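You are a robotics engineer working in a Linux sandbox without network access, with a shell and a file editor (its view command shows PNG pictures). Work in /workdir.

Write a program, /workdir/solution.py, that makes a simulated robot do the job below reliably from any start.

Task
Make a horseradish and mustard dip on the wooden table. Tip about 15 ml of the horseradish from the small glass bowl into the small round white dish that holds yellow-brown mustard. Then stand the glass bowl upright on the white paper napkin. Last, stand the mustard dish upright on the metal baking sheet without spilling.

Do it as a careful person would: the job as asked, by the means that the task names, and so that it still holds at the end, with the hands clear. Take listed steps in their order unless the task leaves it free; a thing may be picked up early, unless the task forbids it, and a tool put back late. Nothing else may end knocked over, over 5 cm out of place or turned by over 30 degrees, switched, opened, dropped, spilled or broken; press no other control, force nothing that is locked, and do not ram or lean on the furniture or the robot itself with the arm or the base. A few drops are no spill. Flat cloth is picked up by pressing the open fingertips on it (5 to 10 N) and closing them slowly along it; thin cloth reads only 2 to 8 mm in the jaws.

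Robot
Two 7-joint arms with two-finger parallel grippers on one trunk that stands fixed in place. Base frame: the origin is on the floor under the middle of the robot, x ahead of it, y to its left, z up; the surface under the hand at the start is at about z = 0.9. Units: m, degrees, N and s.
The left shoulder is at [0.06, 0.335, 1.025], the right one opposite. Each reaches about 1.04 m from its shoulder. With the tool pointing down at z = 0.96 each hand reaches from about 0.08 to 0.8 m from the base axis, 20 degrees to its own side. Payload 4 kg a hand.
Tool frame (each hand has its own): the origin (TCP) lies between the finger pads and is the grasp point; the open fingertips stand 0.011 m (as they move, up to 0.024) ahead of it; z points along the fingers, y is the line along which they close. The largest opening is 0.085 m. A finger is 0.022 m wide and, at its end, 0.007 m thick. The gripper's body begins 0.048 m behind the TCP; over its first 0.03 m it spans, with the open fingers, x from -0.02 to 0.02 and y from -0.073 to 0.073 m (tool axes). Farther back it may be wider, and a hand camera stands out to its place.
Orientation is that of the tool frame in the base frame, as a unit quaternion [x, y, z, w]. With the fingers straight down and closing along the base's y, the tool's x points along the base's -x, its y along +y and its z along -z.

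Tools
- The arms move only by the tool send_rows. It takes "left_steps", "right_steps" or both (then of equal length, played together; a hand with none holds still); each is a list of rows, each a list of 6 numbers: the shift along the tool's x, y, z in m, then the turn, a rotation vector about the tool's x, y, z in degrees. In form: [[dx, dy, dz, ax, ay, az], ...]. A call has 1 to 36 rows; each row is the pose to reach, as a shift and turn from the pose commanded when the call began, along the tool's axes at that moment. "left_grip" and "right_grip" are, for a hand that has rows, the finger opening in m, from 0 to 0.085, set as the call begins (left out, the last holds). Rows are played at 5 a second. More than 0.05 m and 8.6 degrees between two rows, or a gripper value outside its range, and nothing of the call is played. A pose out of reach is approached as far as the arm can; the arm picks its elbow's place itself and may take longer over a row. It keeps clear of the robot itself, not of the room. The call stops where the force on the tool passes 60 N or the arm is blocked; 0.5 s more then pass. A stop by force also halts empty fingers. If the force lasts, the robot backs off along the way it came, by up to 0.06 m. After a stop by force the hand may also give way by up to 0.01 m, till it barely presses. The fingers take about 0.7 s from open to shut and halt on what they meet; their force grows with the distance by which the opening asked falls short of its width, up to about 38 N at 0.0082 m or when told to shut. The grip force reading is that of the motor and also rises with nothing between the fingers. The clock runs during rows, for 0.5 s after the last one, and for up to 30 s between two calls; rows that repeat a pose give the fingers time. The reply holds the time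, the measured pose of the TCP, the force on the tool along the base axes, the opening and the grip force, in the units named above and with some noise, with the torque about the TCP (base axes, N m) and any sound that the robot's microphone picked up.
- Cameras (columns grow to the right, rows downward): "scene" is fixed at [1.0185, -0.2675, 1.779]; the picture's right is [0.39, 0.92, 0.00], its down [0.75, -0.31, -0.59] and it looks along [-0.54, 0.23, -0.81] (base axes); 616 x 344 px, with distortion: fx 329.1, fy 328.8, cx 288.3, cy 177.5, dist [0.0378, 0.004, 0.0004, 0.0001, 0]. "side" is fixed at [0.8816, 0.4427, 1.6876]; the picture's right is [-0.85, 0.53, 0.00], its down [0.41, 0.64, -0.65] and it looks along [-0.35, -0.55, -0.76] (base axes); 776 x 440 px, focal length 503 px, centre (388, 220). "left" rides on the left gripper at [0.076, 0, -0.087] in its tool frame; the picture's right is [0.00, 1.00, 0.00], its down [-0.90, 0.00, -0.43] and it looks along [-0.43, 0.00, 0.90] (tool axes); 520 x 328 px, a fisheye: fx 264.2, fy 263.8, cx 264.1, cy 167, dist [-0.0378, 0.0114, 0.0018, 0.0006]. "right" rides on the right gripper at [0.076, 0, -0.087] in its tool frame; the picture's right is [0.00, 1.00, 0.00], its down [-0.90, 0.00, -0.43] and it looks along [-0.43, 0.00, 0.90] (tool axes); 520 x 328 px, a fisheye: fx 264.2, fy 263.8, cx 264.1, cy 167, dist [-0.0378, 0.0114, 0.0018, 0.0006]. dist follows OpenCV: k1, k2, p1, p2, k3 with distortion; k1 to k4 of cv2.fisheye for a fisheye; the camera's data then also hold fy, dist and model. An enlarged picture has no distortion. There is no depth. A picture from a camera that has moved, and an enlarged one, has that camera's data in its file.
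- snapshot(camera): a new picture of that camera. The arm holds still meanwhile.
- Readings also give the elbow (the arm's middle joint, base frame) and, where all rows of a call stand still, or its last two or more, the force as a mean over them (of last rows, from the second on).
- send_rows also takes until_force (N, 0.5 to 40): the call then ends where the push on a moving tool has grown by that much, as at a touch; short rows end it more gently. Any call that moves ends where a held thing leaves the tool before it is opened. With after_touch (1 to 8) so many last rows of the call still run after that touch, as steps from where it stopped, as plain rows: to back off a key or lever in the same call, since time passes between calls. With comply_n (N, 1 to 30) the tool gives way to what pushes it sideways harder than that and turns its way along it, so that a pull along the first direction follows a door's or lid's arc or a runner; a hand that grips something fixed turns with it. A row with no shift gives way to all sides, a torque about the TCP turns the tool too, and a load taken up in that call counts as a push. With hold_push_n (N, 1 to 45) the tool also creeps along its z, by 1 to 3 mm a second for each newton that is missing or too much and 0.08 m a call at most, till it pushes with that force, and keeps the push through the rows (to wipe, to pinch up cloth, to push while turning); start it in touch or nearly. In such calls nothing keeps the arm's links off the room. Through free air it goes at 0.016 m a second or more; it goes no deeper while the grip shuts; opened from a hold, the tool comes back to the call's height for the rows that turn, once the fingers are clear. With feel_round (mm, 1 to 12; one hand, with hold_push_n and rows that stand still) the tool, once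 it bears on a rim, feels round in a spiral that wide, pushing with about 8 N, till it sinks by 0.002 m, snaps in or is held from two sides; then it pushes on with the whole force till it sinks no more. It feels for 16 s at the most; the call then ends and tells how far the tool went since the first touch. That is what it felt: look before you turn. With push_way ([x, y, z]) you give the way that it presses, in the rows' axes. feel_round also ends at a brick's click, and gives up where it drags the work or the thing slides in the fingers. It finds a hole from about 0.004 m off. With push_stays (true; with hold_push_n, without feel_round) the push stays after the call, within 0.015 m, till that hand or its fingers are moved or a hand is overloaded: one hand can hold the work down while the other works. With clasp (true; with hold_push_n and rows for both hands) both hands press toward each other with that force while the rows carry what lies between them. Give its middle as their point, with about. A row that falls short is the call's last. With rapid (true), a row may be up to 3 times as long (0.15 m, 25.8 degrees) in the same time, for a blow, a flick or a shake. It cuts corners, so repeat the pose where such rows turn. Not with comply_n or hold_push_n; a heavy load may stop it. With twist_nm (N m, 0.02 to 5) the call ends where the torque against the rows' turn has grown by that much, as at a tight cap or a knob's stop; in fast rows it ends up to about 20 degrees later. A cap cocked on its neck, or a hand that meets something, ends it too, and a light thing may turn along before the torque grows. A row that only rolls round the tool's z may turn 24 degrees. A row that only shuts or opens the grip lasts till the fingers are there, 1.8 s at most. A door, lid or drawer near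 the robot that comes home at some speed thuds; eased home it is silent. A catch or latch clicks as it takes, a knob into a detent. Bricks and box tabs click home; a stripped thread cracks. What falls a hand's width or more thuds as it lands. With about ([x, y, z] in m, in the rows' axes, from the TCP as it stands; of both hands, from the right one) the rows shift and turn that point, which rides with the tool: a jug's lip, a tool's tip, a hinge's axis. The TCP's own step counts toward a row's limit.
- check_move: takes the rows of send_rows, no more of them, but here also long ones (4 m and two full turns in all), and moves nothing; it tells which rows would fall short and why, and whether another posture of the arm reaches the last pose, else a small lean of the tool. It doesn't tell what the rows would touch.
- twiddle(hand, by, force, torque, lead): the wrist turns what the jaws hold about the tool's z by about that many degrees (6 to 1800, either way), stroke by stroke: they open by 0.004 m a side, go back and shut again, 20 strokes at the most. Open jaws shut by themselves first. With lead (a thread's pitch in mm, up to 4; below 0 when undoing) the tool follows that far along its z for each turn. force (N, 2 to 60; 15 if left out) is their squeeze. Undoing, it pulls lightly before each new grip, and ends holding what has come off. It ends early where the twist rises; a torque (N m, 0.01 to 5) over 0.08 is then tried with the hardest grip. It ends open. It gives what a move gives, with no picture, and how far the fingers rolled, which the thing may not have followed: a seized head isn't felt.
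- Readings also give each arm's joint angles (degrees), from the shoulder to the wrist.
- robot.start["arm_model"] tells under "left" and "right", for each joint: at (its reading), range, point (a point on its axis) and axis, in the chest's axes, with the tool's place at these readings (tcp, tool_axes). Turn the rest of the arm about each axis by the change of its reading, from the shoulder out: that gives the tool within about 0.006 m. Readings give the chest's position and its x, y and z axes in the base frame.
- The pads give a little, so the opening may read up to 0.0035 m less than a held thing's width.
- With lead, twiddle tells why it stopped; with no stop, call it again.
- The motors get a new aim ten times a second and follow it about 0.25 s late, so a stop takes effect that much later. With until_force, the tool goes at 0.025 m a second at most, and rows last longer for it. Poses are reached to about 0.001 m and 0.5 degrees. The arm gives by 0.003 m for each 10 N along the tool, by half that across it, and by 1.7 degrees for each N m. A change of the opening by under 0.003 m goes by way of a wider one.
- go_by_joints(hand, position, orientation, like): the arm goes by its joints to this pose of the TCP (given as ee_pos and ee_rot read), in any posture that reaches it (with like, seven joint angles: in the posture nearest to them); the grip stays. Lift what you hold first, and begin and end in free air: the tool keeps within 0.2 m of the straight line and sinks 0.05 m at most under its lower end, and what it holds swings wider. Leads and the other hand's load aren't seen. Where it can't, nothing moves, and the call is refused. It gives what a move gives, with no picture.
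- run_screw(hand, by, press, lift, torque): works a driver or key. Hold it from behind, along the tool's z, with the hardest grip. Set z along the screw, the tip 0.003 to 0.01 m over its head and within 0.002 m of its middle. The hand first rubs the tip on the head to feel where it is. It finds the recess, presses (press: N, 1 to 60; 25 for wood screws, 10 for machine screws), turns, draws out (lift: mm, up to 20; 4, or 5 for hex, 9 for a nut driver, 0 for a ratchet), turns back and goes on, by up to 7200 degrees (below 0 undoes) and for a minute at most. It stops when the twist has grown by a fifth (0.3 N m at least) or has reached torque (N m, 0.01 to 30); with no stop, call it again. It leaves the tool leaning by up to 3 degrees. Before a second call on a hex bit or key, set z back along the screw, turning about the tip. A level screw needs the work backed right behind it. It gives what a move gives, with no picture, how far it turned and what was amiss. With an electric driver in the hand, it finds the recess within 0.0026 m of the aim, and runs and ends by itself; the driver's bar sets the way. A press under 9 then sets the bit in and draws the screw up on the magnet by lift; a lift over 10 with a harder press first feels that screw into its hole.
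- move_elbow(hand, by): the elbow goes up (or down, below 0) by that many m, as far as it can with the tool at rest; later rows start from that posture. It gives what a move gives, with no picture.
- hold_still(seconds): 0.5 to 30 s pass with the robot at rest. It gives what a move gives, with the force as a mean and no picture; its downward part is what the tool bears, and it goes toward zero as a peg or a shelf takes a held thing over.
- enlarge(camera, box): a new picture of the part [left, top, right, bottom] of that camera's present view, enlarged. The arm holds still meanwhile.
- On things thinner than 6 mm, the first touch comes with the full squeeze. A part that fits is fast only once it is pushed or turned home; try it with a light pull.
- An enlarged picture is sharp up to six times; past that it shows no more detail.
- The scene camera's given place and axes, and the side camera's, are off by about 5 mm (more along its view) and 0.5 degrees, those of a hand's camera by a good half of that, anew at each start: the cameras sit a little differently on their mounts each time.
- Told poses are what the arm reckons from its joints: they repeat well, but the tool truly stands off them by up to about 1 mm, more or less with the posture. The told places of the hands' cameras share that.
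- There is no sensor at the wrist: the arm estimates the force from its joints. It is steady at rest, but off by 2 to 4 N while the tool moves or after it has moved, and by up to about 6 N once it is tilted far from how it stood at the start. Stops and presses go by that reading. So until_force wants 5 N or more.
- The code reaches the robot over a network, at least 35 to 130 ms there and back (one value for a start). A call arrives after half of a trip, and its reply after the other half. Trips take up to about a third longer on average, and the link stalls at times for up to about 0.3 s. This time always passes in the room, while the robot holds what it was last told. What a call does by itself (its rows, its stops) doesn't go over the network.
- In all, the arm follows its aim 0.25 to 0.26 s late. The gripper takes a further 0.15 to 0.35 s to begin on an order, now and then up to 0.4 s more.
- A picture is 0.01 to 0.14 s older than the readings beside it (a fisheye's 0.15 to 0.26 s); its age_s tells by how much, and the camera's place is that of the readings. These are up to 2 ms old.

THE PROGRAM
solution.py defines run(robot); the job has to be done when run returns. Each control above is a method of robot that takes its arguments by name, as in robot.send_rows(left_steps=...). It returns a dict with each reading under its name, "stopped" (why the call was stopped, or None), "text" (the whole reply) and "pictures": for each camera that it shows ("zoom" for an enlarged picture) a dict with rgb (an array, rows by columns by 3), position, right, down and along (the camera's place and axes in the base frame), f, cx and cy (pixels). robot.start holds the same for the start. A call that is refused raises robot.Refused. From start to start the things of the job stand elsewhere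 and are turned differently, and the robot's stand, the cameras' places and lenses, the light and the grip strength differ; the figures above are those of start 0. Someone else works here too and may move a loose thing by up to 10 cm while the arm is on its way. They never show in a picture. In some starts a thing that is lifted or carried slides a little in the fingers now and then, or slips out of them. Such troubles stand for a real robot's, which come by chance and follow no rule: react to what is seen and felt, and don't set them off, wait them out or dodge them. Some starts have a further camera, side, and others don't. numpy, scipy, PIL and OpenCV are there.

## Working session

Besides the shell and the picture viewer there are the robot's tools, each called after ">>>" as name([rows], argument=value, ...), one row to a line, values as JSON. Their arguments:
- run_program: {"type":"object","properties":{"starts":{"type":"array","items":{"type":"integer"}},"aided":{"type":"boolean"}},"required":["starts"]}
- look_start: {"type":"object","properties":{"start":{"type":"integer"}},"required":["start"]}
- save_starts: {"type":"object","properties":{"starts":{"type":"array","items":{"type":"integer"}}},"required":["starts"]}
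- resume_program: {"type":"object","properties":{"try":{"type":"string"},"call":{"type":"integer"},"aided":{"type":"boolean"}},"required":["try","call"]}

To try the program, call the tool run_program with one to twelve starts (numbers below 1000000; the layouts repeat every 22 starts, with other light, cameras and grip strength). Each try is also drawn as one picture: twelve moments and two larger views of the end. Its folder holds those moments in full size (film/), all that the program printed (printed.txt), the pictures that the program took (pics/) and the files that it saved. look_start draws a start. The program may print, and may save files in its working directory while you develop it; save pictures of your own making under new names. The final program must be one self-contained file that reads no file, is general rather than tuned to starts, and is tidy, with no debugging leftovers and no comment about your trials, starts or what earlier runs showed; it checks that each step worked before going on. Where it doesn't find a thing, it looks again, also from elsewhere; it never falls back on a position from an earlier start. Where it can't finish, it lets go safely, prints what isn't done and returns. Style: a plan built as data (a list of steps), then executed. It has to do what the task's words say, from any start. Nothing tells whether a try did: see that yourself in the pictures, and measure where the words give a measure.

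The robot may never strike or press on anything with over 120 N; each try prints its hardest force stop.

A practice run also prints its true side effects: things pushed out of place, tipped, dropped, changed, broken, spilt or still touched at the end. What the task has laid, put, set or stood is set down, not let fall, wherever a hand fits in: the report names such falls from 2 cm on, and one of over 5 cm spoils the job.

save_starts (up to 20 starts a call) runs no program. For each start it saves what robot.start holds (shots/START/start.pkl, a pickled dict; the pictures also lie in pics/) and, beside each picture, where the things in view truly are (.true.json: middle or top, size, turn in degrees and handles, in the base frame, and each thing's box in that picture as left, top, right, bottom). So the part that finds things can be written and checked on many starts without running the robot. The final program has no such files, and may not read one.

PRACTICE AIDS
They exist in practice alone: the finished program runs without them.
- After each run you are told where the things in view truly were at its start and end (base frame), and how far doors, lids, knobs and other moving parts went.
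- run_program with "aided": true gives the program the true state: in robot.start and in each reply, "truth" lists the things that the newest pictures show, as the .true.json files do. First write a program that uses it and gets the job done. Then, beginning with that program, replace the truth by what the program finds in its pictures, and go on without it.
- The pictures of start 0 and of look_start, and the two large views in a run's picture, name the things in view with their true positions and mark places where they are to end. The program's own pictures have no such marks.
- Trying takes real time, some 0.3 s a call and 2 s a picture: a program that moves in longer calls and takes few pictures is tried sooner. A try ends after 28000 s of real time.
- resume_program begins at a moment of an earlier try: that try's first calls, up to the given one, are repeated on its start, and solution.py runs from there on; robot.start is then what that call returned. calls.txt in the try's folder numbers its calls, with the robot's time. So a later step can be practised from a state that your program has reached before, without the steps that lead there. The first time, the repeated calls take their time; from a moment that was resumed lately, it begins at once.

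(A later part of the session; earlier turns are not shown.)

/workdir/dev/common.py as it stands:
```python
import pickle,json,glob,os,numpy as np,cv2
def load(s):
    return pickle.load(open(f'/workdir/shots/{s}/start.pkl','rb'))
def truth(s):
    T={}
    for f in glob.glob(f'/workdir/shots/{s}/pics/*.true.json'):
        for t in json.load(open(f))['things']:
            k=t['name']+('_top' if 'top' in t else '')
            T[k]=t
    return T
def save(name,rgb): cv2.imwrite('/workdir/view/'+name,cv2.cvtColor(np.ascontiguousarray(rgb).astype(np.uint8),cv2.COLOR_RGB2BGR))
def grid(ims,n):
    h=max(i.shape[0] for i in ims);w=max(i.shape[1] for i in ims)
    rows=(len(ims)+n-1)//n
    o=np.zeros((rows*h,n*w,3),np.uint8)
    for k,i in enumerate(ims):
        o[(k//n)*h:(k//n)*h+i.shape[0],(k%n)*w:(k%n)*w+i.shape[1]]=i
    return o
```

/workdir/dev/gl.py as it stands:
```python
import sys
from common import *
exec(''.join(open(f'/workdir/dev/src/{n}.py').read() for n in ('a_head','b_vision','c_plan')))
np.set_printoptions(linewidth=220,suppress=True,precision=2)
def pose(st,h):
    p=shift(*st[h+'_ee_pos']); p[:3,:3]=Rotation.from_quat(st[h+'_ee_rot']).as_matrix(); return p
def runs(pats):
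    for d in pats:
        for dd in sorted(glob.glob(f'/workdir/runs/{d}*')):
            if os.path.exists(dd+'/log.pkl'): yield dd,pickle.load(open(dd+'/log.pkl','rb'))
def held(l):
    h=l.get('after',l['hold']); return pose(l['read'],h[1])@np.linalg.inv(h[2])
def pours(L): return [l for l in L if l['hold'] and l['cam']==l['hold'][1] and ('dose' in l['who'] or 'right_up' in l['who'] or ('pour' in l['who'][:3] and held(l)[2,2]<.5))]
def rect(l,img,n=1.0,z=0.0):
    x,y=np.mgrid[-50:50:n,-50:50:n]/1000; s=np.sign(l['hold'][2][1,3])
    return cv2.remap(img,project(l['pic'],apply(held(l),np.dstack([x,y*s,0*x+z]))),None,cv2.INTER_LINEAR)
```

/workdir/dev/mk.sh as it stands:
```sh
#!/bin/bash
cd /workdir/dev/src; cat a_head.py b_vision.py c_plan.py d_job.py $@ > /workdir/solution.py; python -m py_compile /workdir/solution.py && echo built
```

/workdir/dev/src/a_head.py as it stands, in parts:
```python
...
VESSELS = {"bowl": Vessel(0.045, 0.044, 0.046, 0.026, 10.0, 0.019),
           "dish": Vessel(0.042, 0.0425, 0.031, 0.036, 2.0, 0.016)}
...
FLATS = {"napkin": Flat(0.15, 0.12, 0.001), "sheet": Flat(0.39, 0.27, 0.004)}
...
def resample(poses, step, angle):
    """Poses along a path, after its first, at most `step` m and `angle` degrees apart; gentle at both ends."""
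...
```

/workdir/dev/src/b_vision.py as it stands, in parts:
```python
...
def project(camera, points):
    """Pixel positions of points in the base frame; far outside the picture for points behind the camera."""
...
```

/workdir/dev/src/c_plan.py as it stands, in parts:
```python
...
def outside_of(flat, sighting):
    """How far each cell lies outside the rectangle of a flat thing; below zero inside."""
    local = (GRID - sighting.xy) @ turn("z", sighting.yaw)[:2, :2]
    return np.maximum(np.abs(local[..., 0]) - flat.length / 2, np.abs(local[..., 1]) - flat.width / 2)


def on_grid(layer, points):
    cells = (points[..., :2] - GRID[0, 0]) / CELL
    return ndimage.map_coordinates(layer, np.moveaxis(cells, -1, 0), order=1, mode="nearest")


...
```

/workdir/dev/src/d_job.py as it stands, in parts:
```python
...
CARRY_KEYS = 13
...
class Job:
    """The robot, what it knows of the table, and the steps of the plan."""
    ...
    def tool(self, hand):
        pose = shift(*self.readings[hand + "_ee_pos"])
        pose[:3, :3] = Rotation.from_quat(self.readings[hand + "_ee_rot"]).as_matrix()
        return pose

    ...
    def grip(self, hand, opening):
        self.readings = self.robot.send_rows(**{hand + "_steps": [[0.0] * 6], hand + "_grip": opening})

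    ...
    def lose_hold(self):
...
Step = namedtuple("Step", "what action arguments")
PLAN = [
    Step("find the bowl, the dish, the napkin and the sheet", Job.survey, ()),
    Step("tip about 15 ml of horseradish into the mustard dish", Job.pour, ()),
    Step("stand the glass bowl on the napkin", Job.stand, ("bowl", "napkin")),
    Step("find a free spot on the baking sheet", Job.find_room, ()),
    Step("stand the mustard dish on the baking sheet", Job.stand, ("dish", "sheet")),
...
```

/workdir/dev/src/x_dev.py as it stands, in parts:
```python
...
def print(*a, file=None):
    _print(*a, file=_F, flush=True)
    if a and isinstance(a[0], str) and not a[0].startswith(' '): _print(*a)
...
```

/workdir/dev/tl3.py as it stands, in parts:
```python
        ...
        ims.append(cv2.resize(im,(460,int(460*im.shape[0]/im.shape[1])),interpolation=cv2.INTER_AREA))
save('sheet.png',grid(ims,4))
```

```bash
cd /workdir/runs; for r in 025_start34 025_start16; do echo == $r; grep -v "^   \[.*tilt \(8\|9\|10\)[0-9] " $r/dev.txt | grep -v "gauge 0.0" | cut -c1-170; done
```

```text
== 025_start34
  t4 travel left side 0 [-9.7, 16.4, 61.5, 81.1, -31.2, 109.6, 136.7] (0.0s)
  t7 travel right side 0 [-11.6, 15.7, 58.2, 81.1, -30.6, 108.9, 135.5] (0.0s)
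  t7 sight bowl x6 xy [ 0.58 -0.1 ] yaw 0 score 1.07 err [3. 0.] (0.6s)
  t7 sight dish x6 xy [ 0.756 -0.016] yaw 0 score 0.95 err [-8. -3.] (0.3s)
  t7 sight napkin x6 xy [0.708 0.164] yaw 120 score 0.97 err [ 0. -4.] (3.2s)
  t7 sight sheet x6 xy [ 0.604 -0.332] yaw 0 score 0.89 err [-2.  0.] (5.8s)
  t7 rank cost [1.69, 1.63] n 23 (9.6s)
  t38 travel right side -1 [15.6, 20.3, -51.4, 84.5, 57.3, 77.5, -71.0] (0.0s)
  t40 sight bowl x1 xy [ 0.576 -0.096] yaw 0 score 1.09 err [-1.  4.] (0.1s)
  t40 measure bowl xy [ 0.5777 -0.1011] yaw 0 score 0.62 err [ 1. -1.] (0.2s)
  t42 sight bowl x1 None (0.1s)
  t42 measure bowl xy [ 0.5778 -0.0987] yaw 0 score 0.59 err [1. 1.] (0.2s)
   guarded False dz -0.0005 [1.0, 0.7, 1.8]
   [5] hold t50 w0.0060 dish 0.00 change [0. 0. 0.] 0 deg, tilt 0 true 0  true-believed [-0. -1.  0.]
  t50 rank cost [1.35] n 10 (0.4s)
   check: right hand would fall short: row 22, 23, 24, 25, 26, 27 (row 22: joint 7 at its end (1 is at the shoulder); short by 0.001 m and 12.0 degrees; another posture o
  t55 carry_on (360, 120) joints [-19.4, 67.0, -86.1, 68.8, 52.6, 56.1, 37.3] off [-0. -0.  1.  0. -1. -0. -0.] (0.5s)
   [6] hold t55 w0.0060 dish 0.00 change [-0.  0.  0.] 0 deg, tilt 0 true 0  true-believed [-1. -2. -0.]
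   [7] hold t62 w0.0060 dish 0.00 change [-3.  2. -2.] 0 deg, tilt 72 true 72  true-believed [ 3. -4.  2.]
  t62 sight dish x1 xy [ 0.756 -0.016] yaw 0 score 0.82 err [-8. -3.] (0.0s)
  t62 measure dish xy [ 0.7622 -0.0114] yaw 0 score 0.59 err [-2.  2.] (0.1s)
   [8] hold t65 w0.0060 dish 0.00 change [-0.  0.  0.] 0 deg, tilt 76 true 75  true-believed [ 2. -4.  1.]
   gauge 7.8 area 1135 stir 9 by_tilt 8.6
   gauge 9.9 area 1054 stir 22 by_tilt 10.5
   gauge 12.2 area 963 stir 3 by_tilt 12.4
   gauge 13.7 area 940 stir 3 by_tilt 14.3
   gauge 15.2 area 919 stir 0 by_tilt 16.2
   [29] hold t100 w0.0060 dish 0.73 change [ 0. -0.  0.] 0 deg, tilt 72 true 72  true-believed [ 3. -4.  2.]
   [30] hold t108 w0.0060 dish 0.73 change [ 0. -0.  0.] 0 deg, tilt 41 true 41  true-believed [ 2. -4.  2.]
   [31] hold t117 w0.0060 dish 0.73 change [-0. -1. -0.] 0 deg, tilt 0 true 1  true-believed [ 3. -2.  2.]
  t117 rank cost [0.18] n 4 (0.0s)
  t121 carry_on None joints [5.6, 65.4, -77.8, 57.9, 57.5, 52.5, 23.5] off [-0.  0. -0.  0.  0. -0. -0.] (0.1s)
   [32] hold t121 w0.0060 dish 0.73 change [ 0. -0.  0.] 0 deg, tilt 0 true 1  true-believed [ 2. -2.  3.]
  t121 sight napkin x1 None (0.6s)
  t121 sight napkin x2 xy [0.716 0.164] yaw 120 score 0.95 err [ 8. -4.] (1.1s)
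   guarded True dz 0.0086 [1.7, -0.2, 3.4]
  t133 set_down  (0.0s)
  t133 sight bowl x1 None (0.1s)
  t133 measure bowl xy [0.7036 0.1654] yaw 0 score 0.58 err [-1.  1.] (0.2s)
  t133 sight napkin x1 None (0.5s)
  t133 sight napkin x2 xy [0.712 0.172] yaw 120 score 0.89 err [4. 4.] (1.0s)
  t133 rank cost [661.57, 3.28] n 8 (0.0s)
  t141 travel right side 0 [-24.8, 32.7, -32.6, 41.8, 7.4, 109.1, 89.2] (0.0s)
  t141 sight sheet x1 xy [ 0.604 -0.328] yaw 0 score 0.86 err [-2.  4.] (0.9s)
  t141 rank cost [3.93, 3.85] n 42 (0.6s)
  t148 travel right side -1 [12.1, 37.7, -29.5, 45.2, 15.9, 70.3, 7.8] (0.0s)
  t150 sight dish x1 xy [ 0.76  -0.012] yaw 0 score 0.89 err [-4.  1.] (0.0s)
  t150 measure dish xy [ 0.7647 -0.0121] yaw 0 score 0.91 err [1. 1.] (0.1s)
  t152 sight dish x1 None (0.0s)
  t152 measure dish xy [ 0.7645 -0.0118] yaw 0 score 0.68 err [0. 1.] (0.1s)
   guarded False dz 0.0003 [1.1, -1.7, 1.3]
  t171 travel right side 0 [-93.7, 19.1, -57.3, 78.4, -7.7, 98.0, 106.0] (0.0s)
  t171 sight dish x2 xy [ 0.764 -0.004] yaw 0 score 0.90 err [  3. -11.] (0.1s)
stand the mustard dish on the baking sheet: the dish slipped out of the fingers
  t171 rank cost [3.91, 3.93] n 39 (0.6s)
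  t179 travel left side -1 [33.7, 37.1, 29.7, 44.9, -23.4, 71.6, 7.1] (0.0s)
  t181 sight dish x1 xy [0.756 0.012] yaw 0 score 0.77 err [-5.  5.] (0.0s)
  t181 measure dish xy [0.7614 0.0082] yaw 0 score 0.87 err [0. 1.] (0.1s)
  t183 sight dish x1 None (0.0s)
  t183 measure dish xy [0.7606 0.0084] yaw 0 score 0.65 err [-0.  1.] (0.1s)
   guarded False dz -0.0003 [-1.4, -1.4, 1.4]
   [48] hold t192 w0.0064 dish 0.73 change [-0. -0.  0.] 0 deg, tilt 0 true 4  true-believed [-6. -0.  0.]
  t192 rank cost [3.54] n 3 (0.0s)
  t199 carry_on None joints [58.3, 58.0, 19.5, 32.3, -19.4, 61.5, 1.9] off [-0.  1.  0. -1.  0.  1. -1.] (0.0s)
   [49] hold t199 w0.0064 dish 0.73 change [ 0. -0.  0.] 0 deg, tilt 0 true 4  true-believed [-6.  0.  1.]
  t199 sight sheet x1 xy [ 0.608 -0.332] yaw 0 score 0.78 err [2. 0.] (0.9s)
   guarded True dz 0.0093 [-0.6, -1.9, 2.5]
  t209 set_down  (0.0s)
  t209 sight dish x1 None (0.0s)
  t209 measure dish xy [ 0.5277 -0.3626] yaw 0 score 0.85 err [2. 2.] (0.1s)
  t209 sight sheet x1 xy [ 0.608 -0.328] yaw 0 score 0.84 err [2. 4.] (0.9s)
  t220 travel left side 0 [-9.5, 16.4, 61.6, 80.9, -31.1, 109.6, 136.6] (0.0s)
== 025_start16
  t4 travel left side 0 [-9.7, 16.6, 61.7, 80.9, -31.3, 110.0, 137.0] (0.0s)
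  t7 travel right side 0 [-9.8, 16.5, 61.4, 81.0, -31.2, 109.7, 137.0] (0.0s)
  t7 sight bowl x6 xy [0.368 0.276] yaw 0 score 1.09 err [-2.  0.] (0.6s)
  t7 sight dish x6 xy [0.396 0.028] yaw 0 score 0.99 err [-2.  0.] (0.2s)
  t7 sight napkin x6 xy [0.612 0.22 ] yaw 120 score 0.98 err [4. 2.] (3.3s)
  t7 sight sheet x6 xy [ 0.452 -0.176] yaw 0 score 0.88 err [1. 2.] (5.8s)
  t7 rank cost [1.71, 2.57] n 11 (10.0s)
  t33 travel left side -1 [-68.8, 21.8, -52.9, 83.1, -21.5, 96.5, 92.3] (0.0s)
  t35 sight bowl x1 xy [0.372 0.272] yaw 0 score 1.06 err [ 2. -4.] (0.1s)
  t35 measure bowl xy [0.3728 0.2766] yaw 0 score 0.64 err [3. 1.] (0.2s)
  t37 sight bowl x1 None (0.1s)
  t37 measure bowl xy [0.3721 0.2749] yaw 0 score 0.50 err [ 2. -1.] (0.2s)
   guarded False dz -0.0006 [-1.9, 3.3, -0.5]
   [5] hold t44 w0.0056 dish 0.00 change [-0. -0.  0.] 0 deg, tilt 0 true 2  true-believed [-2. -1. -0.]
  t44 rank cost [1.45] n 11 (0.5s)
  t48 carry_on (240, 160) joints [-28.4, 29.1, -51.4, 106.8, -25.0, 44.7, 76.0] off [-0. -0. -0.  0. -1. -0.  1.] (0.5s)
   [6] hold t48 w0.0053 dish 0.00 change [-5. -2. -3.] 0 deg, tilt 0 true 6  true-believed [-1. -0. -0.]
   [7] hold t58 w0.0050 dish 0.00 change [-2.  3. -4.] 0 deg, tilt 72 true 64  true-believed [ 0. -3.  3.]
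  t58 sight dish x1 xy [0.396 0.032] yaw 0 score 0.94 err [-2.  4.] (0.0s)
  t58 measure dish xy [0.3963 0.0287] yaw 0 score 0.61 err [-2.  1.] (0.1s)
   [8] hold t60 w0.0050 dish 0.00 change [-0. -0.  0.] 0 deg, tilt 76 true 68  true-believed [ 0. -4.  2.]
   gauge 8.4 area 1080 stir 7 by_tilt 8.6
   gauge 10.9 area 961 stir 6 by_tilt 10.5
   gauge 12.9 area 896 stir 5 by_tilt 12.4
   gauge 15.0 area 819 stir 10 by_tilt 14.3
   gauge 16.7 area 775 stir 1 by_tilt 16.2
   [53] hold t126 w0.0050 dish 0.52 change [-2.  1.  2.] 0 deg, tilt 72 true 64  true-believed [ 1. -4.  3.]
   [54] hold t135 w0.0050 dish 0.52 change [-6.  4. -8.] 0 deg, tilt 46 true 35  true-believed [ 4. -8.  9.]
   [55] hold t144 w0.0050 dish 0.52 change [ 0. -3.  2.] 0 deg, tilt 0 true 12  true-believed [ 3. -5.  7.]
   guarded True dz 0.0164 [-3.0, 0.0, -1.0]
  t156 set_down  (0.0s)
stand the glass bowl on the napkin: the bowl has slid in the fingers
  t156 rank cost [0.12, 0.18] n 35 (0.5s)
  t160 travel left side -1 [-48.5, 21.2, -54.6, 84.4, -24.0, 82.0, 76.0] (0.0s)
  t162 sight bowl x1 xy [0.44  0.112] yaw 0 score 1.08 err [ 13. -14.] (0.1s)
  t162 measure bowl xy [0.4303 0.1274] yaw 0 score 0.63 err [3. 1.] (0.2s)
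  t163 sight bowl x1 None (0.1s)
  t163 measure bowl xy [0.4308 0.1241] yaw 0 score 0.43 err [ 4. -2.] (0.2s)
   guarded False dz -0.0004 [-2.1, 3.7, 0.4]
   [59] hold t171 w0.0059 dish 0.52 change [ 0. -0. -0.] 0 deg, tilt 0 true 3  true-believed [-1.  0.  1.]
  t171 rank cost [0.04] n 6 (0.0s)
  t174 carry_on None joints [-34.4, 37.3, -37.5, 86.6, -21.5, 47.4, 65.2] off [ 0. -0.  0. -0.  0.  0. -0.] (0.0s)
   [60] hold t174 w0.0059 dish 0.52 change [-0. -0. -0.] 0 deg, tilt 0 true 3  true-believed [-1. -0.  0.]
  t174 sight napkin x1 None (0.5s)
  t174 sight napkin x2 xy [0.612 0.208] yaw 120 score 0.95 err [  4. -10.] (1.0s)
   guarded True dz 0.0080 [-3.4, 2.1, 0.5]
  t185 set_down  (0.0s)
  t185 sight bowl x1 None (0.1s)
  t185 measure bowl xy [0.614  0.2218] yaw 0 score 0.62 err [2. 3.] (0.2s)
  t185 sight napkin x1 None (0.5s)
  t185 sight napkin x2 xy [0.612 0.208] yaw 120 score 0.88 err [  4. -10.] (0.9s)
  t185 rank cost [1.49, 0.25] n 12 (0.0s)
  t192 travel left side 0 [-93.6, 19.7, -57.5, 78.0, -7.6, 98.6, 105.9] (0.0s)
  t198 travel right side 0 [-30.8, 18.0, -54.4, 68.6, 5.1, 96.8, 69.0] (0.0s)
  t198 sight sheet x1 xy [ 0.452 -0.176] yaw 0 score 0.65 err [1. 2.] (0.8s)
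  t198 rank cost [4.08, 4.12] n 25 (0.6s)
  t203 travel right side 0 [-94.0, 19.5, -57.9, 78.3, -7.6, 98.2, 106.0] (0.0s)
  t208 travel left side 1 [0.1, 19.8, -55.0, 71.7, 16.1, 94.4, 88.0] (0.0s)
  t210 sight dish x1 None (0.0s)
  t210 measure dish xy [0.3987 0.0278] yaw 0 score 0.92 err [ 1. -0.] (0.1s)
  t211 sight dish x1 None (0.0s)
  t211 measure dish xy [0.398  0.0275] yaw 0 score 0.64 err [ 0. -0.] (0.1s)
   guarded False dz 0.0002 [-1.0, 2.3, 0.8]
   [71] hold t219 w0.0059 dish 0.52 change [ 0. -0.  0.] 0 deg, tilt 0 true 1  true-believed [-2.  1.  1.]
  t219 rank cost [3.79] n 10 (0.0s)
  t222 carry_on None joints [40.4, 42.7, -43.2, 66.3, 29.2, 78.9, 59.8] off [ 0. -1.  1.  1. -1. -1.  0.] (0.1s)
   [72] hold t222 w0.0053 dish 0.52 change [ 4. -3. -7.] 0 deg, tilt 0 true 2  true-believed [-5.  4.  3.]
  t222 sight sheet x1 None (0.9s)
  t222 sight sheet x2 xy [ 0.452 -0.188] yaw 0 score 0.73 err [  1. -10.] (1.9s)
   guarded True dz 0.0122 [-0.7, 2.1, 0.9]
  t235 set_down  (0.0s)
  t235 sight dish x1 None (0.0s)
  t235 measure dish xy [ 0.363  -0.1947] yaw 0 score 0.62 err [1. 0.] (0.1s)
  t235 sight sheet x1 xy [ 0.448 -0.176] yaw 0 score 0.86 err [-4.  2.] (1.0s)
  t245 travel left side 0 [-92.6, 19.2, -56.0, 78.1, -8.0, 98.4, 106.6] (0.0s)
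```

View /workdir/runs/025_start34/film.png

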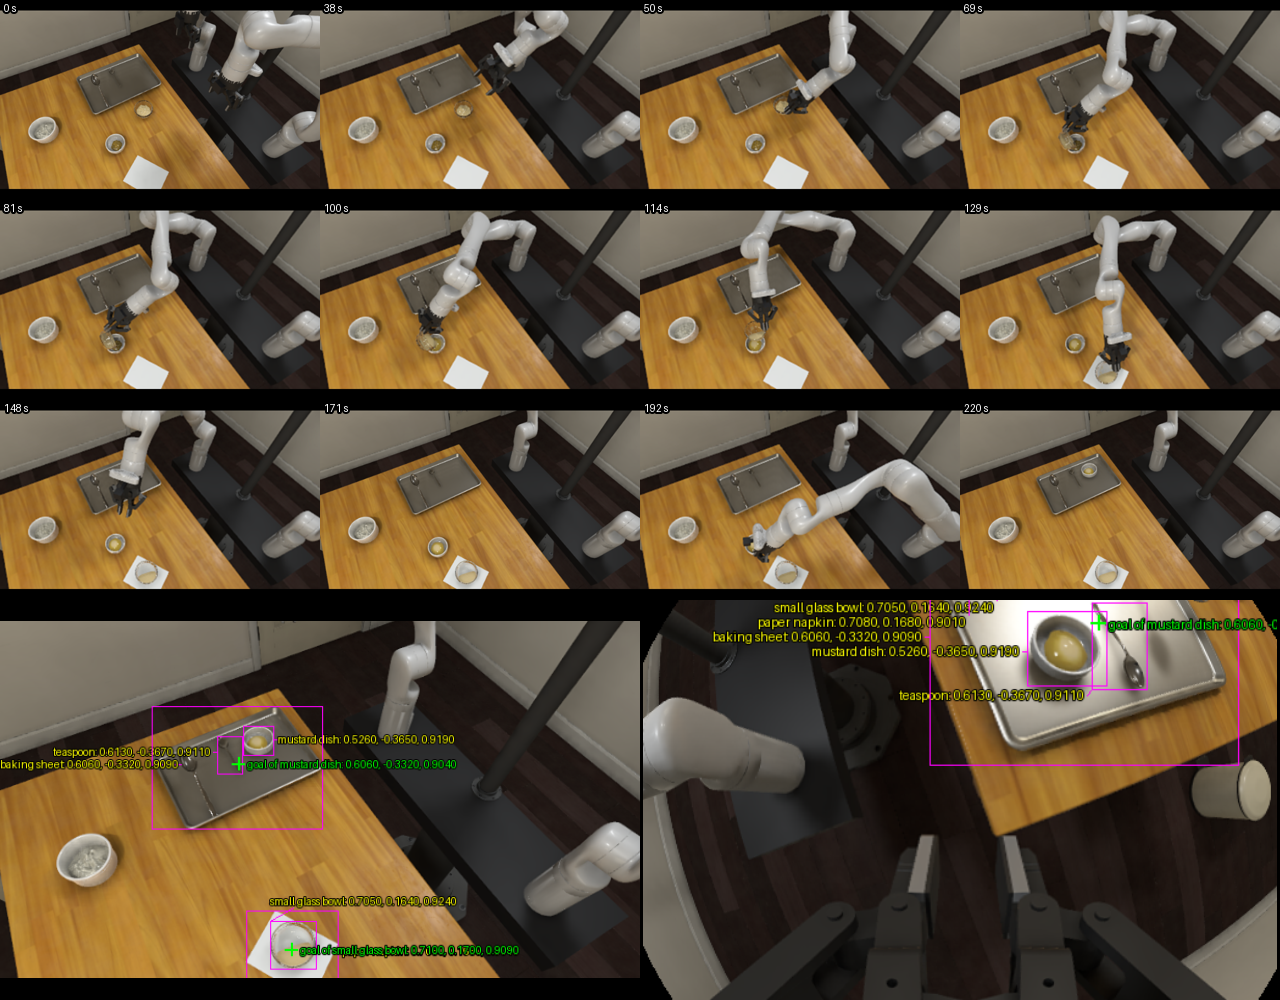

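```bash
cd /workdir/dev; cat > src/x_move.py <<'EOF'

# believed places made wrong, as if things had been moved
_rng = [None]
def _nudge(self, name, d=None):
    if _rng[0] is None: _rng[0] = np.random.default_rng(int(1e4 * abs(self.robot.start['left_ee_pos'][0])))
    for _ in range(100):
        a = _rng[0].uniform(0, 2 * np.pi); v = (d or _rng[0].uniform(.05, .1)) * np.array([np.cos(a), np.sin(a)]); xy = self.places[name].xy + v
        if name not in VESSELS or (.33 < xy[0] < .77 and on_grid(outside_of(FLATS['sheet'], self.places['sheet']), xy[None])[0] > .05
                                   and all(np.linalg.norm(xy - self.places[o].xy) > .1 for o in VESSELS if o != name)): break
    self.places[name] = self.places[name]._replace(xy=xy); print('  NUDGE', name, v)
def _n(*names): return Step('nudge', lambda s: [_nudge(s, n) for n in names], ())
PLAN[:] = [PLAN[0], _n('bowl', 'dish', 'napkin'), PLAN[1], PLAN[2], _n('sheet'), PLAN[3], _n('dish', 'sheet'), PLAN[4]]
EOF
cat > src/x_drop.py <<'EOF'

# the fingers let go once for each vessel, at the edge of the flat thing
_dropped = set()
_send3 = Job.send
def _send4(self, hand, path, *a, **k):
    if self.hold and len(path) == CARRY_KEYS and self.hold.name not in _dropped and self.poured > 0 and inspect.stack(0)[1].function == 'carry_on':
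        flat = 'sheet' if self.hold.name == 'dish' else 'napkin'; _dropped.add(self.hold.name)
        P = resample(np.r_[[self.tool(hand)], path], .004, 2); xy = (P @ np.linalg.inv(self.hold.grasp))[:, :2, 3]
        edge = [-.02, .012, -.008][int(1e4 * abs(self.robot.start['left_ee_pos'][0])) % 3]
        i = int(np.argmax(on_grid(outside_of(FLATS[flat], self.places[flat]), xy) < edge)); print('  DROP', self.hold.name, xy[i], edge)
        _send3(self, hand, P[:i + 1], *a, **k); self.grip(hand, .03); self.readings = self.robot.hold_still(seconds=1); self.lose_hold()
    return _send3(self, hand, path, *a, **k)
Job.send = _send4
EOF
./mk.sh x_dev.py x_move.py
```

```text
built
```

>>> run_program(starts=[0,1,8,11], aided=true)

```text
start 0: the program ran to its end; ended at 285 s after 171 calls; force stops 0; side effects: none; picture: runs/026_start0/film.png
truly, at the start (base frame, m): small glass bowl middle [0.554, -0.06, 0.923], turned 130.0 degrees; mustard dish middle [0.398, -0.035, 0.915], turned 109.0 degrees; paper napkin middle [0.658, 0.218, 0.901], its own corners [[0.569, 0.25, 0.9], [0.65, 0.124, 0.9], [0.65, 0.124, 0.901], [0.569, 0.25, 0.901]], 54% lying open; baking sheet top [0.555, -0.287, 0.904], turned 1.0 degrees; baking sheet middle [0.555, -0.287, 0.909], turned 1.0 degrees; teaspoon middle [0.562, -0.322, 0.911], turned -89.0 degrees; spoon middle [0.667, -0.238, 0.952], turned -88.0 degrees
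truly, at the end (base frame, m): small glass bowl middle [0.661, 0.214, 0.924], turned 146.0 degrees; mustard dish middle [0.482, -0.309, 0.919], turned 162.0 degrees; paper napkin middle [0.658, 0.218, 0.901], its own corners [[0.569, 0.25, 0.9], [0.65, 0.124, 0.9], [0.65, 0.124, 0.901], [0.569, 0.25, 0.901]], 54% lying open; baking sheet top [0.556, -0.287, 0.904], turned 1.0 degrees; teaspoon middle [0.563, -0.322, 0.911], turned -89.0 degrees; baking sheet middle [0.556, -0.287, 0.909], turned 1.0 degrees; tongs middle [0.405, 0.855, 0.915], turned -90.0 degrees; small ramekin middle [0.645, 0.725, 0.923], turned -90.0 degrees; whisk middle [0.48, 0.85, 0.927], turned -90.0 degrees; rectangular dish middle [0.722, 0.503, 0.934], turned -90.0 degrees
tip about 15 ml of horseradish into the mustard dish: the bowl has been moved
tip about 15 ml of horseradish into the mustard dish: the dish wasn't under the bowl's lip
find a free spot on the baking sheet: the sheet wasn't where it had been seen
stand the mustard dish on the baking sheet: the dish has been moved

start 1: the program ran to its end; ended at 360 s after 201 calls; force stops 0; side effects: spoon was pushed out of place; picture: runs/026_start1/film.png
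truly, at the start (base frame, m): small glass bowl middle [0.701, 0.089, 0.923], turned -52.0 degrees; mustard dish middle [0.63, -0.045, 0.915], turned -83.0 degrees; paper napkin middle [0.658, 0.268, 0.901], its own corners [[0.569, 0.3, 0.9], [0.65, 0.174, 0.9], [0.65, 0.174, 0.901], [0.569, 0.3, 0.901]], 54% lying open; baking sheet top [0.555, -0.277, 0.904], turned 1.0 degrees; baking sheet middle [0.555, -0.277, 0.909], turned 1.0 degrees; teaspoon middle [0.562, -0.312, 0.911], turned -89.0 degrees; spoon middle [0.667, -0.228, 0.951], turned -88.0 degrees
truly, at the end (base frame, m): small glass bowl middle [0.665, 0.272, 0.924], turned -16.0 degrees; mustard dish middle [0.487, -0.306, 0.919], turned -178.0 degrees; paper napkin middle [0.658, 0.268, 0.901], its own corners [[0.569, 0.3, 0.9], [0.65, 0.174, 0.9], [0.65, 0.174, 0.901], [0.569, 0.3, 0.901]], 54% lying open; baking sheet top [0.563, -0.273, 0.904], turned 2.0 degrees; teaspoon middle [0.574, -0.307, 0.911], turned -86.0 degrees; baking sheet middle [0.563, -0.273, 0.909], turned 2.0 degrees; rectangular dish middle [0.723, 0.552, 0.934], turned -90.0 degrees
tip about 15 ml of horseradish into the mustard dish: the bowl has been moved
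tip about 15 ml of horseradish into the mustard dish: the dish wasn't under the bowl's lip
find a free spot on the baking sheet: the sheet wasn't where it had been seen
stand the mustard dish on the baking sheet: the dish has been moved
stand the mustard dish on the baking sheet: the dish slipped out of the fingers
stand the mustard dish on the baking sheet: the dish slipped out of the fingers
stand the mustard dish on the baking sheet: the dish slipped out of the fingers

start 8: the program ran to its end; ended at 225 s after 146 calls; force stops 0; side effects: none; picture: runs/026_start8/film.png
truly, at the start (base frame, m): small glass bowl middle [0.462, -0.074, 0.923], turned -96.0 degrees; mustard dish middle [0.659, 0.063, 0.915], turned -29.0 degrees; paper napkin middle [0.708, 0.218, 0.901], its own corners [[0.619, 0.25, 0.9], [0.7, 0.124, 0.9], [0.7, 0.124, 0.901], [0.619, 0.25, 0.901]], 54% lying open; baking sheet top [0.605, -0.276, 0.904], turned 1.0 degrees; baking sheet middle [0.605, -0.276, 0.909], turned 1.0 degrees; teaspoon middle [0.612, -0.311, 0.911], turned -89.0 degrees; spoon middle [0.717, -0.227, 0.952], turned -88.0 degrees
truly, at the end (base frame, m): small glass bowl middle [0.705, 0.217, 0.924], turned -75.0 degrees; mustard dish middle [0.525, -0.291, 0.919], turned -50.0 degrees; paper napkin middle [0.708, 0.218, 0.901], its own corners [[0.619, 0.25, 0.9], [0.7, 0.124, 0.9], [0.7, 0.124, 0.901], [0.619, 0.25, 0.901]], 54% lying open; baking sheet top [0.606, -0.276, 0.904], turned 1.0 degrees; teaspoon middle [0.613, -0.311, 0.911], turned -89.0 degrees; tongs middle [0.455, 0.855, 0.915], turned -90.0 degrees; baking sheet middle [0.606, -0.276, 0.909], turned 1.0 degrees
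tip about 15 ml of horseradish into the mustard dish: the bowl has been moved
tip about 15 ml of horseradish into the mustard dish: the dish wasn't under the bowl's lip
find a free spot on the baking sheet: the sheet wasn't where it had been seen
stand the mustard dish on the baking sheet: the dish has been moved

start 11: the program ran to its end; ended at 239 s after 144 calls; force stops 0; side effects: none; picture: runs/026_start11/film.png
truly, at the start (base frame, m): small glass bowl middle [0.524, 0.427, 0.923], turned -147.0 degrees; mustard dish middle [0.552, 0.27, 0.915], turned 106.0 degrees; paper napkin middle [0.708, 0.218, 0.901], its own corners [[0.619, 0.25, 0.9], [0.7, 0.124, 0.9], [0.7, 0.124, 0.901], [0.619, 0.25, 0.901]], 54% lying open; baking sheet top [0.54, -0.178, 0.904], turned 1.0 degrees; baking sheet middle [0.54, -0.178, 0.909], turned 1.0 degrees; teaspoon middle [0.547, -0.213, 0.911], turned -89.0 degrees; spoon middle [0.648, -0.128, 0.954], turned -88.0 degrees
truly, at the end (base frame, m): small glass bowl middle [0.714, 0.229, 0.924], turned 150.0 degrees; mustard dish middle [0.457, -0.212, 0.919], turned 17.0 degrees; paper napkin middle [0.708, 0.218, 0.901], its own corners [[0.619, 0.25, 0.9], [0.7, 0.124, 0.9], [0.7, 0.124, 0.901], [0.619, 0.25, 0.901]], 54% lying open; baking sheet top [0.542, -0.177, 0.904], turned 1.0 degrees; tongs middle [0.455, 0.855, 0.915], turned -90.0 degrees; teaspoon middle [0.549, -0.212, 0.911], turned -89.0 degrees
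tip about 15 ml of horseradish into the mustard dish: the bowl has been moved
tip about 15 ml of horseradish into the mustard dish: the dish wasn't under the bowl's lip
find a free spot on the baking sheet: the sheet wasn't where it had been seen
stand the mustard dish on the baking sheet: the dish has been moved
```

```bash
cd /workdir/runs; sed -n '/NUDGE sheet/,$p' 026_start1/dev.txt | cut -c1-175; cd ../dev; python - <<'EOF'
from gl import *
(dd,L),=runs(['026_start1'])
for i,l in enumerate(L):
    if i>44: print(i,l['cam'],l['who'][:2],'t%.0f'%l['read']['time_s'],l['truth'].get('dish',{}).get('centre'),l['truth'].get('dish',{}).get('tilt'),l['truth'].get('sheet',{}).get('centre'))
EOF
```

```text
  NUDGE sheet [0.0856 0.0435]
  t165 rank cost [456.21, 6.47] n 4 (0.0s)
  t178 travel right side 0 [11.3, 30.4, 32.3, 44.2, 152.9, -110.3, -81.7] (0.0s)
  t178 sight sheet x1 xy [ 0.548 -0.28 ] yaw 0 score 0.90 err [-8. -3.] (1.2s)
  t178 sight sheet x2 xy [ 0.552 -0.276] yaw 0 score 0.93 err [-4.  1.] (2.2s)
find a free spot on the baking sheet: the sheet wasn't where it had been seen
  t178 rank cost [307.9, 1.27] n 8 (0.0s)
  t195 travel right side 0 [-21.5, 30.3, -33.7, 46.1, 6.8, 106.3, 83.8] (0.0s)
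  t195 sight sheet x1 xy [ 0.552 -0.276] yaw 0 score 0.94 err [-4.  1.] (1.1s)
  NUDGE dish [-0.0565  0.08  ]
  NUDGE sheet [0.0102 0.0815]
  t195 rank cost [3.13, 3.13] n 33 (0.7s)
  t201 travel right side 0 [-93.6, 19.2, -57.3, 78.3, -7.7, 98.2, 106.1] (0.0s)
  t204 travel left side 1 [44.8, 19.9, 48.1, 76.3, -44.3, 84.2, 83.7] (0.0s)
  t206 sight dish x1 xy [ 0.624 -0.04 ] yaw 0 score 0.94 err [-6.  5.] (0.0s)
  t206 measure dish xy [ 0.627  -0.0439] yaw 0 score 0.81 err [-3.  1.] (0.1s)
stand the mustard dish on the baking sheet: the dish has been moved
  t206 rank cost [3.11, 3.24] n 40 (0.8s)
  t211 travel left side 1 [36.0, 29.2, 31.7, 59.1, -42.6, 83.6, 71.8] (0.0s)
  t213 sight dish x1 xy [ 0.628 -0.044] yaw 0 score 0.96 err [-2.  1.] (0.1s)
  t213 measure dish xy [ 0.6275 -0.0441] yaw 0 score 0.91 err [-2.  1.] (0.1s)
  t214 sight dish x1 xy [ 0.628 -0.048] yaw 0 score 0.57 err [-2. -3.] (0.0s)
  t214 measure dish xy [ 0.6276 -0.0458] yaw 0 score 0.57 err [-2. -1.] (0.1s)
   guarded False dz 0.0002 [0.4, -0.2, 1.6]
   [55] hold t222 w0.0063 dish 0.61 change [-0. -0. -0.] 0 deg, tilt 0 true 2  true-believed [-6.  1.  1.]
  t222 rank cost [2.86] n 6 (0.0s)
  t234 travel left side 0 [-10.2, 16.5, 61.0, 80.9, -31.1, 109.8, 136.8] (0.0s)
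  t234 sight dish x2 xy [ 0.46  -0.088] yaw 0 score 0.85 err [ 4. 12.] (0.1s)
stand the mustard dish on the baking sheet: the dish slipped out of the fingers
  t234 rank cost [3.65, 3.6] n 22 (0.7s)
  t240 travel right side -1 [-5.0, 19.6, -52.9, 71.2, 16.7, 94.8, 55.4] (0.0s)
  t242 sight dish x1 xy [ 0.452 -0.104] yaw 0 score 0.87 err [-4. -4.] (0.0s)
  t242 measure dish xy [ 0.4525 -0.1022] yaw 0 score 0.79 err [-4. -2.] (0.1s)
  t244 sight dish x1 xy [ 0.452 -0.1  ] yaw 0 score 0.77 err [-4.  0.] (0.0s)
  t244 measure dish xy [ 0.4535 -0.103 ] yaw 0 score 0.66 err [-2. -3.] (0.1s)
   guarded False dz 0.0002 [0.5, -2.1, 0.0]
  t262 travel right side 0 [-92.8, 19.2, -56.5, 78.0, -7.8, 98.6, 106.0] (0.0s)
  t262 sight dish x2 xy [ 0.44  -0.084] yaw 0 score 0.89 err [ 4. 14.] (0.1s)
stand the mustard dish on the baking sheet: the dish slipped out of the fingers
  t262 rank cost [3.39, 3.3] n 26 (0.8s)
  t267 travel right side -1 [-8.2, 18.7, -54.9, 72.8, 15.8, 94.1, 76.4] (0.0s)
  t269 sight dish x1 xy [ 0.432 -0.104] yaw 0 score 0.88 err [-4. -6.] (0.0s)
  t269 measure dish xy [ 0.4335 -0.1014] yaw 0 score 0.77 err [-3. -3.] (0.1s)
  t271 sight dish x1 xy [ 0.432 -0.104] yaw 0 score 0.76 err [-4. -6.] (0.0s)
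  t271 measure dish xy [ 0.4343 -0.1017] yaw 0 score 0.64 err [-2. -4.] (0.1s)
   guarded False dz -0.0009 [-0.8, -0.8, 0.6]
   [66] hold t279 w0.0059 dish 0.61 change [-0.  0.  0.] 0 deg, tilt 1 true 1  true-believed [-0. -0. -1.]
  t279 rank cost [2.66] n 11 (0.0s)
  t298 travel right side 0 [-93.2, 19.4, -56.7, 78.2, -7.9, 98.4, 106.2] (0.0s)
  t298 sight dish x2 None (0.1s)
  t298 rank cost [3.54, 0.09] n 36 (0.0s)
  t303 travel right side 0 [-56.3, 14.2, -78.5, 77.9, 9.8, 90.1, 25.1] (0.0s)
  t303 sight_rim dish xy [ 0.4713 -0.1976] yaw 0 score 0.70 err [-3.  0.] (0.2s)
stand the mustard dish on the baking sheet: the dish slipped out of the fingers
  t303 rank cost [2.29, 2.35] n 38 (0.6s)
  t308 travel right side 0 [-93.9, 19.7, -58.0, 78.2, -7.4, 98.3, 105.6] (0.0s)
  t316 travel left side -1 [19.3, 26.9, -40.6, 66.1, 12.9, 63.1, 4.7] (0.0s)
  t318 sight dish x1 None (0.0s)
  t318 measure dish xy [ 0.4734 -0.2001] yaw 0 score 0.78 err [-1. -2.] (0.1s)
  t320 sight dish x1 None (0.0s)
  t320 measure dish xy [ 0.4734 -0.1988] yaw 0 score 0.55 err [-1. -1.] (0.1s)
   guarded False dz 0.0005 [-0.2, 1.0, 1.5]
   [73] hold t328 w0.0066 dish 0.70 change [0. 0. 0.] 0 deg, tilt 0 true 5  true-believed [-7. -1.  4.]
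  t328 rank cost [1.17] n 6 (0.0s)
  t331 carry_on None joints [49.2, 35.2, -10.1, 77.6, 25.6, 41.9, -42.0] off [ 0. -0.  0.  0. -1. -0.  0.] (0.1s)
   [74] hold t331 w0.0066 dish 0.70 change [ 0. -0.  0.] 0 deg, tilt 0 true 5  true-believed [-6. -1.  5.]
  t331 sight sheet x1 xy [ 0.568 -0.272] yaw 0 score 0.77 err [5. 1.] (1.0s)
  t331 rank cost [1.38] n 5 (0.0s)
  t334 carry_on None joints [54.7, 44.6, -9.2, 59.8, 25.5, 50.5, -42.3] off [ 0. -0.  1.  0. -0. -1. -0.] (0.1s)
   [75] hold t334 w0.0066 dish 0.70 change [ 0.  0. -0.] 0 deg, tilt 0 true 5  true-believed [-6. -0.  5.]
  t334 sight sheet x1 xy [ 0.56  -0.272] yaw 0 score 0.83 err [-3.  1.] (1.0s)
   guarded True dz 0.0059 [-0.2, 0.5, 1.0]
  t345 set_down  (0.0s)
  t345 sight dish x1 None (0.0s)
  t345 measure dish xy [ 0.4856 -0.3062] yaw 0 score 0.90 err [-1. -0.] (0.1s)
  t345 sight sheet x1 xy [ 0.56  -0.272] yaw 0 score 0.85 err [-3.  1.] (1.0s)
  t360 travel left side 0 [-11.1, 15.8, 58.7, 80.7, 149.5, -109.3, -44.2] (0.0s)Traceback (most recent call last):
  File "<stdin>", line 2, in <module>
ValueError: too many values to unpack (expected 1)
```

View /workdir/runs/026_start1/film.png

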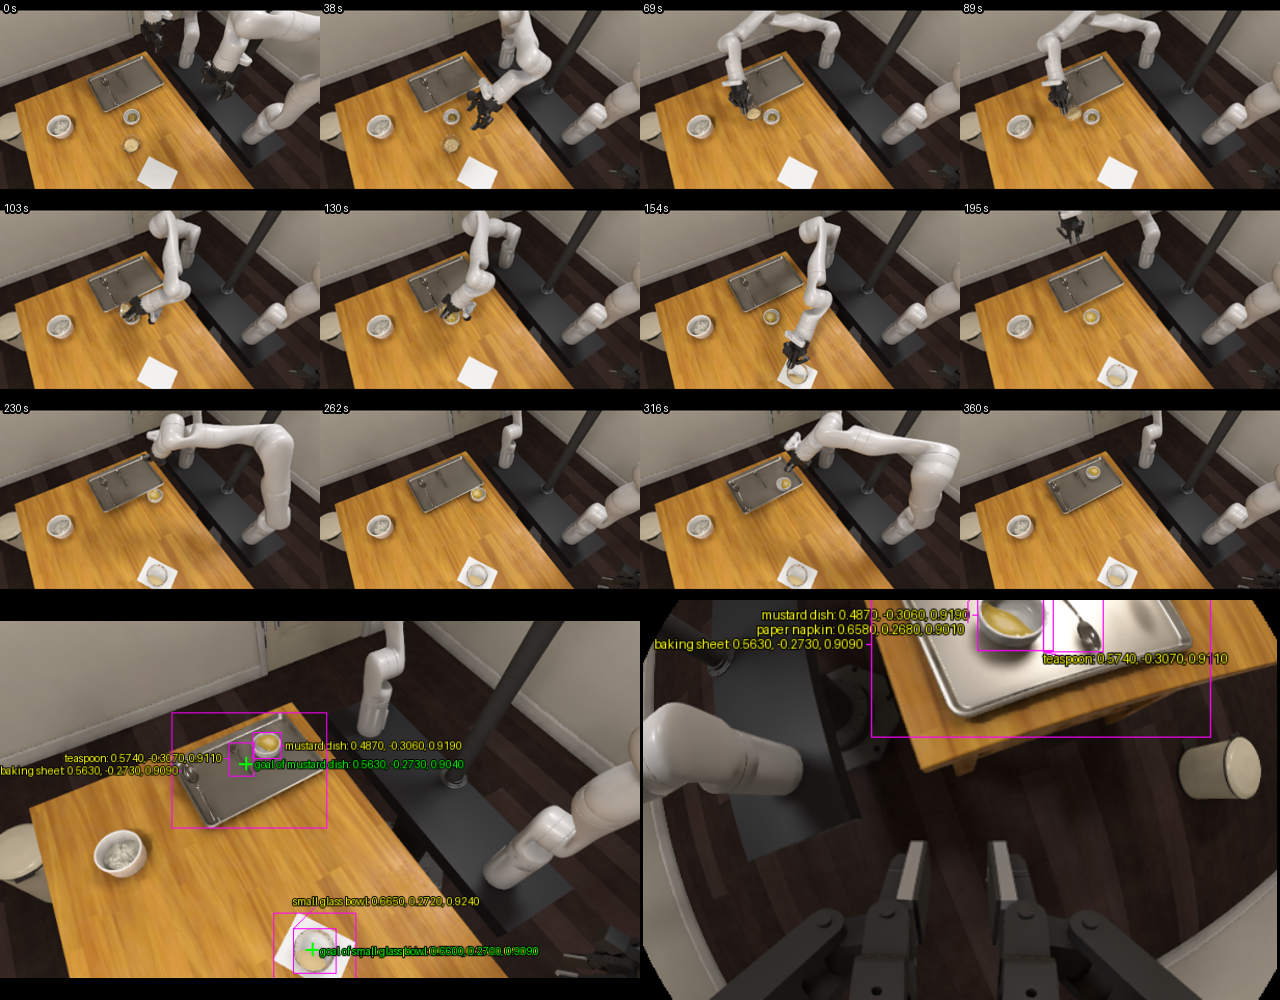

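```bash
cd /workdir/dev; sed -i "s|glob.glob(f'/workdir/runs/{d}\*')|glob.glob(f'/workdir/runs/{d}') or glob.glob(f'/workdir/runs/{d}*')|" gl.py; python - <<'EOF'
from gl import *
(dd,L),=runs(['026_start1'])
ims=[]
for i,l in enumerate(L):
    if l['cam']=='side' or (l['cam']=='scene' and not any(x['cam']=='side' for x in L)):
        x,y=np.mgrid[.33:.83:.001,-.45:-.05:.001]
        im=cv2.remap(l['pic']['rgb'],project(l['pic'],np.dstack([x,y,0*x+.91])),None,cv2.INTER_LINEAR).copy()
        cv2.putText(im,'%d t%.0f %s'%(i,l['read']['time_s'],l['who'][1]),(4,14),0,.5,(255,0,255),1); ims.append(im)
    if i>44: print(i,l['cam'],l['who'][:2],'t%.0f'%l['read']['time_s'],l['truth'].get('dish',{}).get('centre'),l['truth'].get('dish',{}).get('tilt'),l['truth'].get('sheet',{}).get('centre'))
save('sheet.png',grid(ims,5))
EOF
```

```text
45 right ['stand', 'carry_out'] t165 [0.63, -0.045, 0.915] 0 None
46 right ['stand', 'carry_out'] t165 [0.63, -0.045, 0.915] 0 None
47 right ['find_room', 'carry_out'] t178 [0.63, -0.045, 0.915] 0 [0.556, -0.277, 0.909]
48 scene ['look_round', 'find'] t178 [0.63, -0.045, 0.915] 0 [0.556, -0.277, 0.909]
49 side ['look_round', 'find'] t178 [0.63, -0.045, 0.915] 0 [0.556, -0.277, 0.909]
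50 right ['find_room', 'carry_out'] t195 [0.63, -0.045, 0.915] 0 [0.556, -0.277, 0.909]
51 left ['take', 'stand'] t206 [0.63, -0.045, 0.915] 0 [0.556, -0.277, 0.909]
52 left ['take', 'stand'] t213 [0.63, -0.045, 0.915] 0 [0.556, -0.277, 0.909]
53 left ['take', 'stand'] t214 [0.63, -0.045, 0.915] 0 [0.556, -0.277, 0.909]
54 left ['take', 'stand'] t220 [0.628, -0.052, 0.917] 2 [0.556, -0.277, 0.909]
55 left ['check_hold', '_ch'] t222 [0.628, -0.051, 0.959] 2 [0.556, -0.277, 0.909]
56 scene ['look_round', 'find'] t234 [0.456, -0.1, 0.915] 0 [0.556, -0.277, 0.909]
57 side ['look_round', 'find'] t234 [0.456, -0.1, 0.915] 0 [0.556, -0.277, 0.909]
58 right ['take', 'stand'] t242 [0.456, -0.1, 0.915] 0 [0.556, -0.277, 0.909]
59 right ['take', 'stand'] t244 [0.456, -0.1, 0.915] 0 [0.556, -0.277, 0.909]
60 right ['take', 'stand'] t250 [0.452, -0.101, 0.917] 2 [0.556, -0.277, 0.909]
61 scene ['look_round', 'find'] t262 [0.436, -0.098, 0.915] 0 [0.558, -0.276, 0.909]
62 side ['look_round', 'find'] t262 [0.436, -0.098, 0.915] 0 [0.558, -0.276, 0.909]
63 right ['take', 'stand'] t269 [0.436, -0.098, 0.915] 0 [0.559, -0.276, 0.909]
64 right ['take', 'stand'] t271 [0.436, -0.098, 0.915] 0 [0.559, -0.275, 0.909]
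65 right ['take', 'stand'] t277 [0.432, -0.101, 0.916] 1 [0.56, -0.275, 0.909]
66 right ['check_hold', '_ch'] t279 [0.432, -0.101, 0.956] 1 [0.561, -0.274, 0.909]
67 scene ['look_round', 'find'] t298 [0.474, -0.198, 0.919] 0 [0.563, -0.273, 0.909]
68 side ['look_round', 'find'] t298 [0.474, -0.198, 0.919] 0 [0.563, -0.273, 0.909]
69 right ['find', 'lose_hold'] t303 [0.474, -0.198, 0.919] 0 [0.563, -0.273, 0.909]
70 left ['take', 'stand'] t318 [0.474, -0.198, 0.919] 0 [0.563, -0.273, 0.909]
71 left ['take', 'stand'] t320 [0.474, -0.198, 0.919] 0 [0.563, -0.273, 0.909]
72 left ['take', 'stand'] t326 [0.477, -0.204, 0.922] 5 [0.563, -0.273, 0.909]
73 left ['check_hold', '_ch'] t328 [0.477, -0.204, 0.963] 5 [0.563, -0.273, 0.909]
74 left ['check_hold', '_ch'] t331 [0.479, -0.229, 0.962] 5 [0.563, -0.273, 0.909]
75 left ['check_hold', '_ch'] t334 [0.486, -0.307, 0.962] 5 [0.563, -0.273, 0.909]
76 left ['stand', 'carry_out'] t345 [0.487, -0.306, 0.919] 0 [0.563, -0.273, 0.909]
77 left ['stand', 'carry_out'] t345 [0.487, -0.306, 0.919] 0 [0.563, -0.273, 0.909]
```

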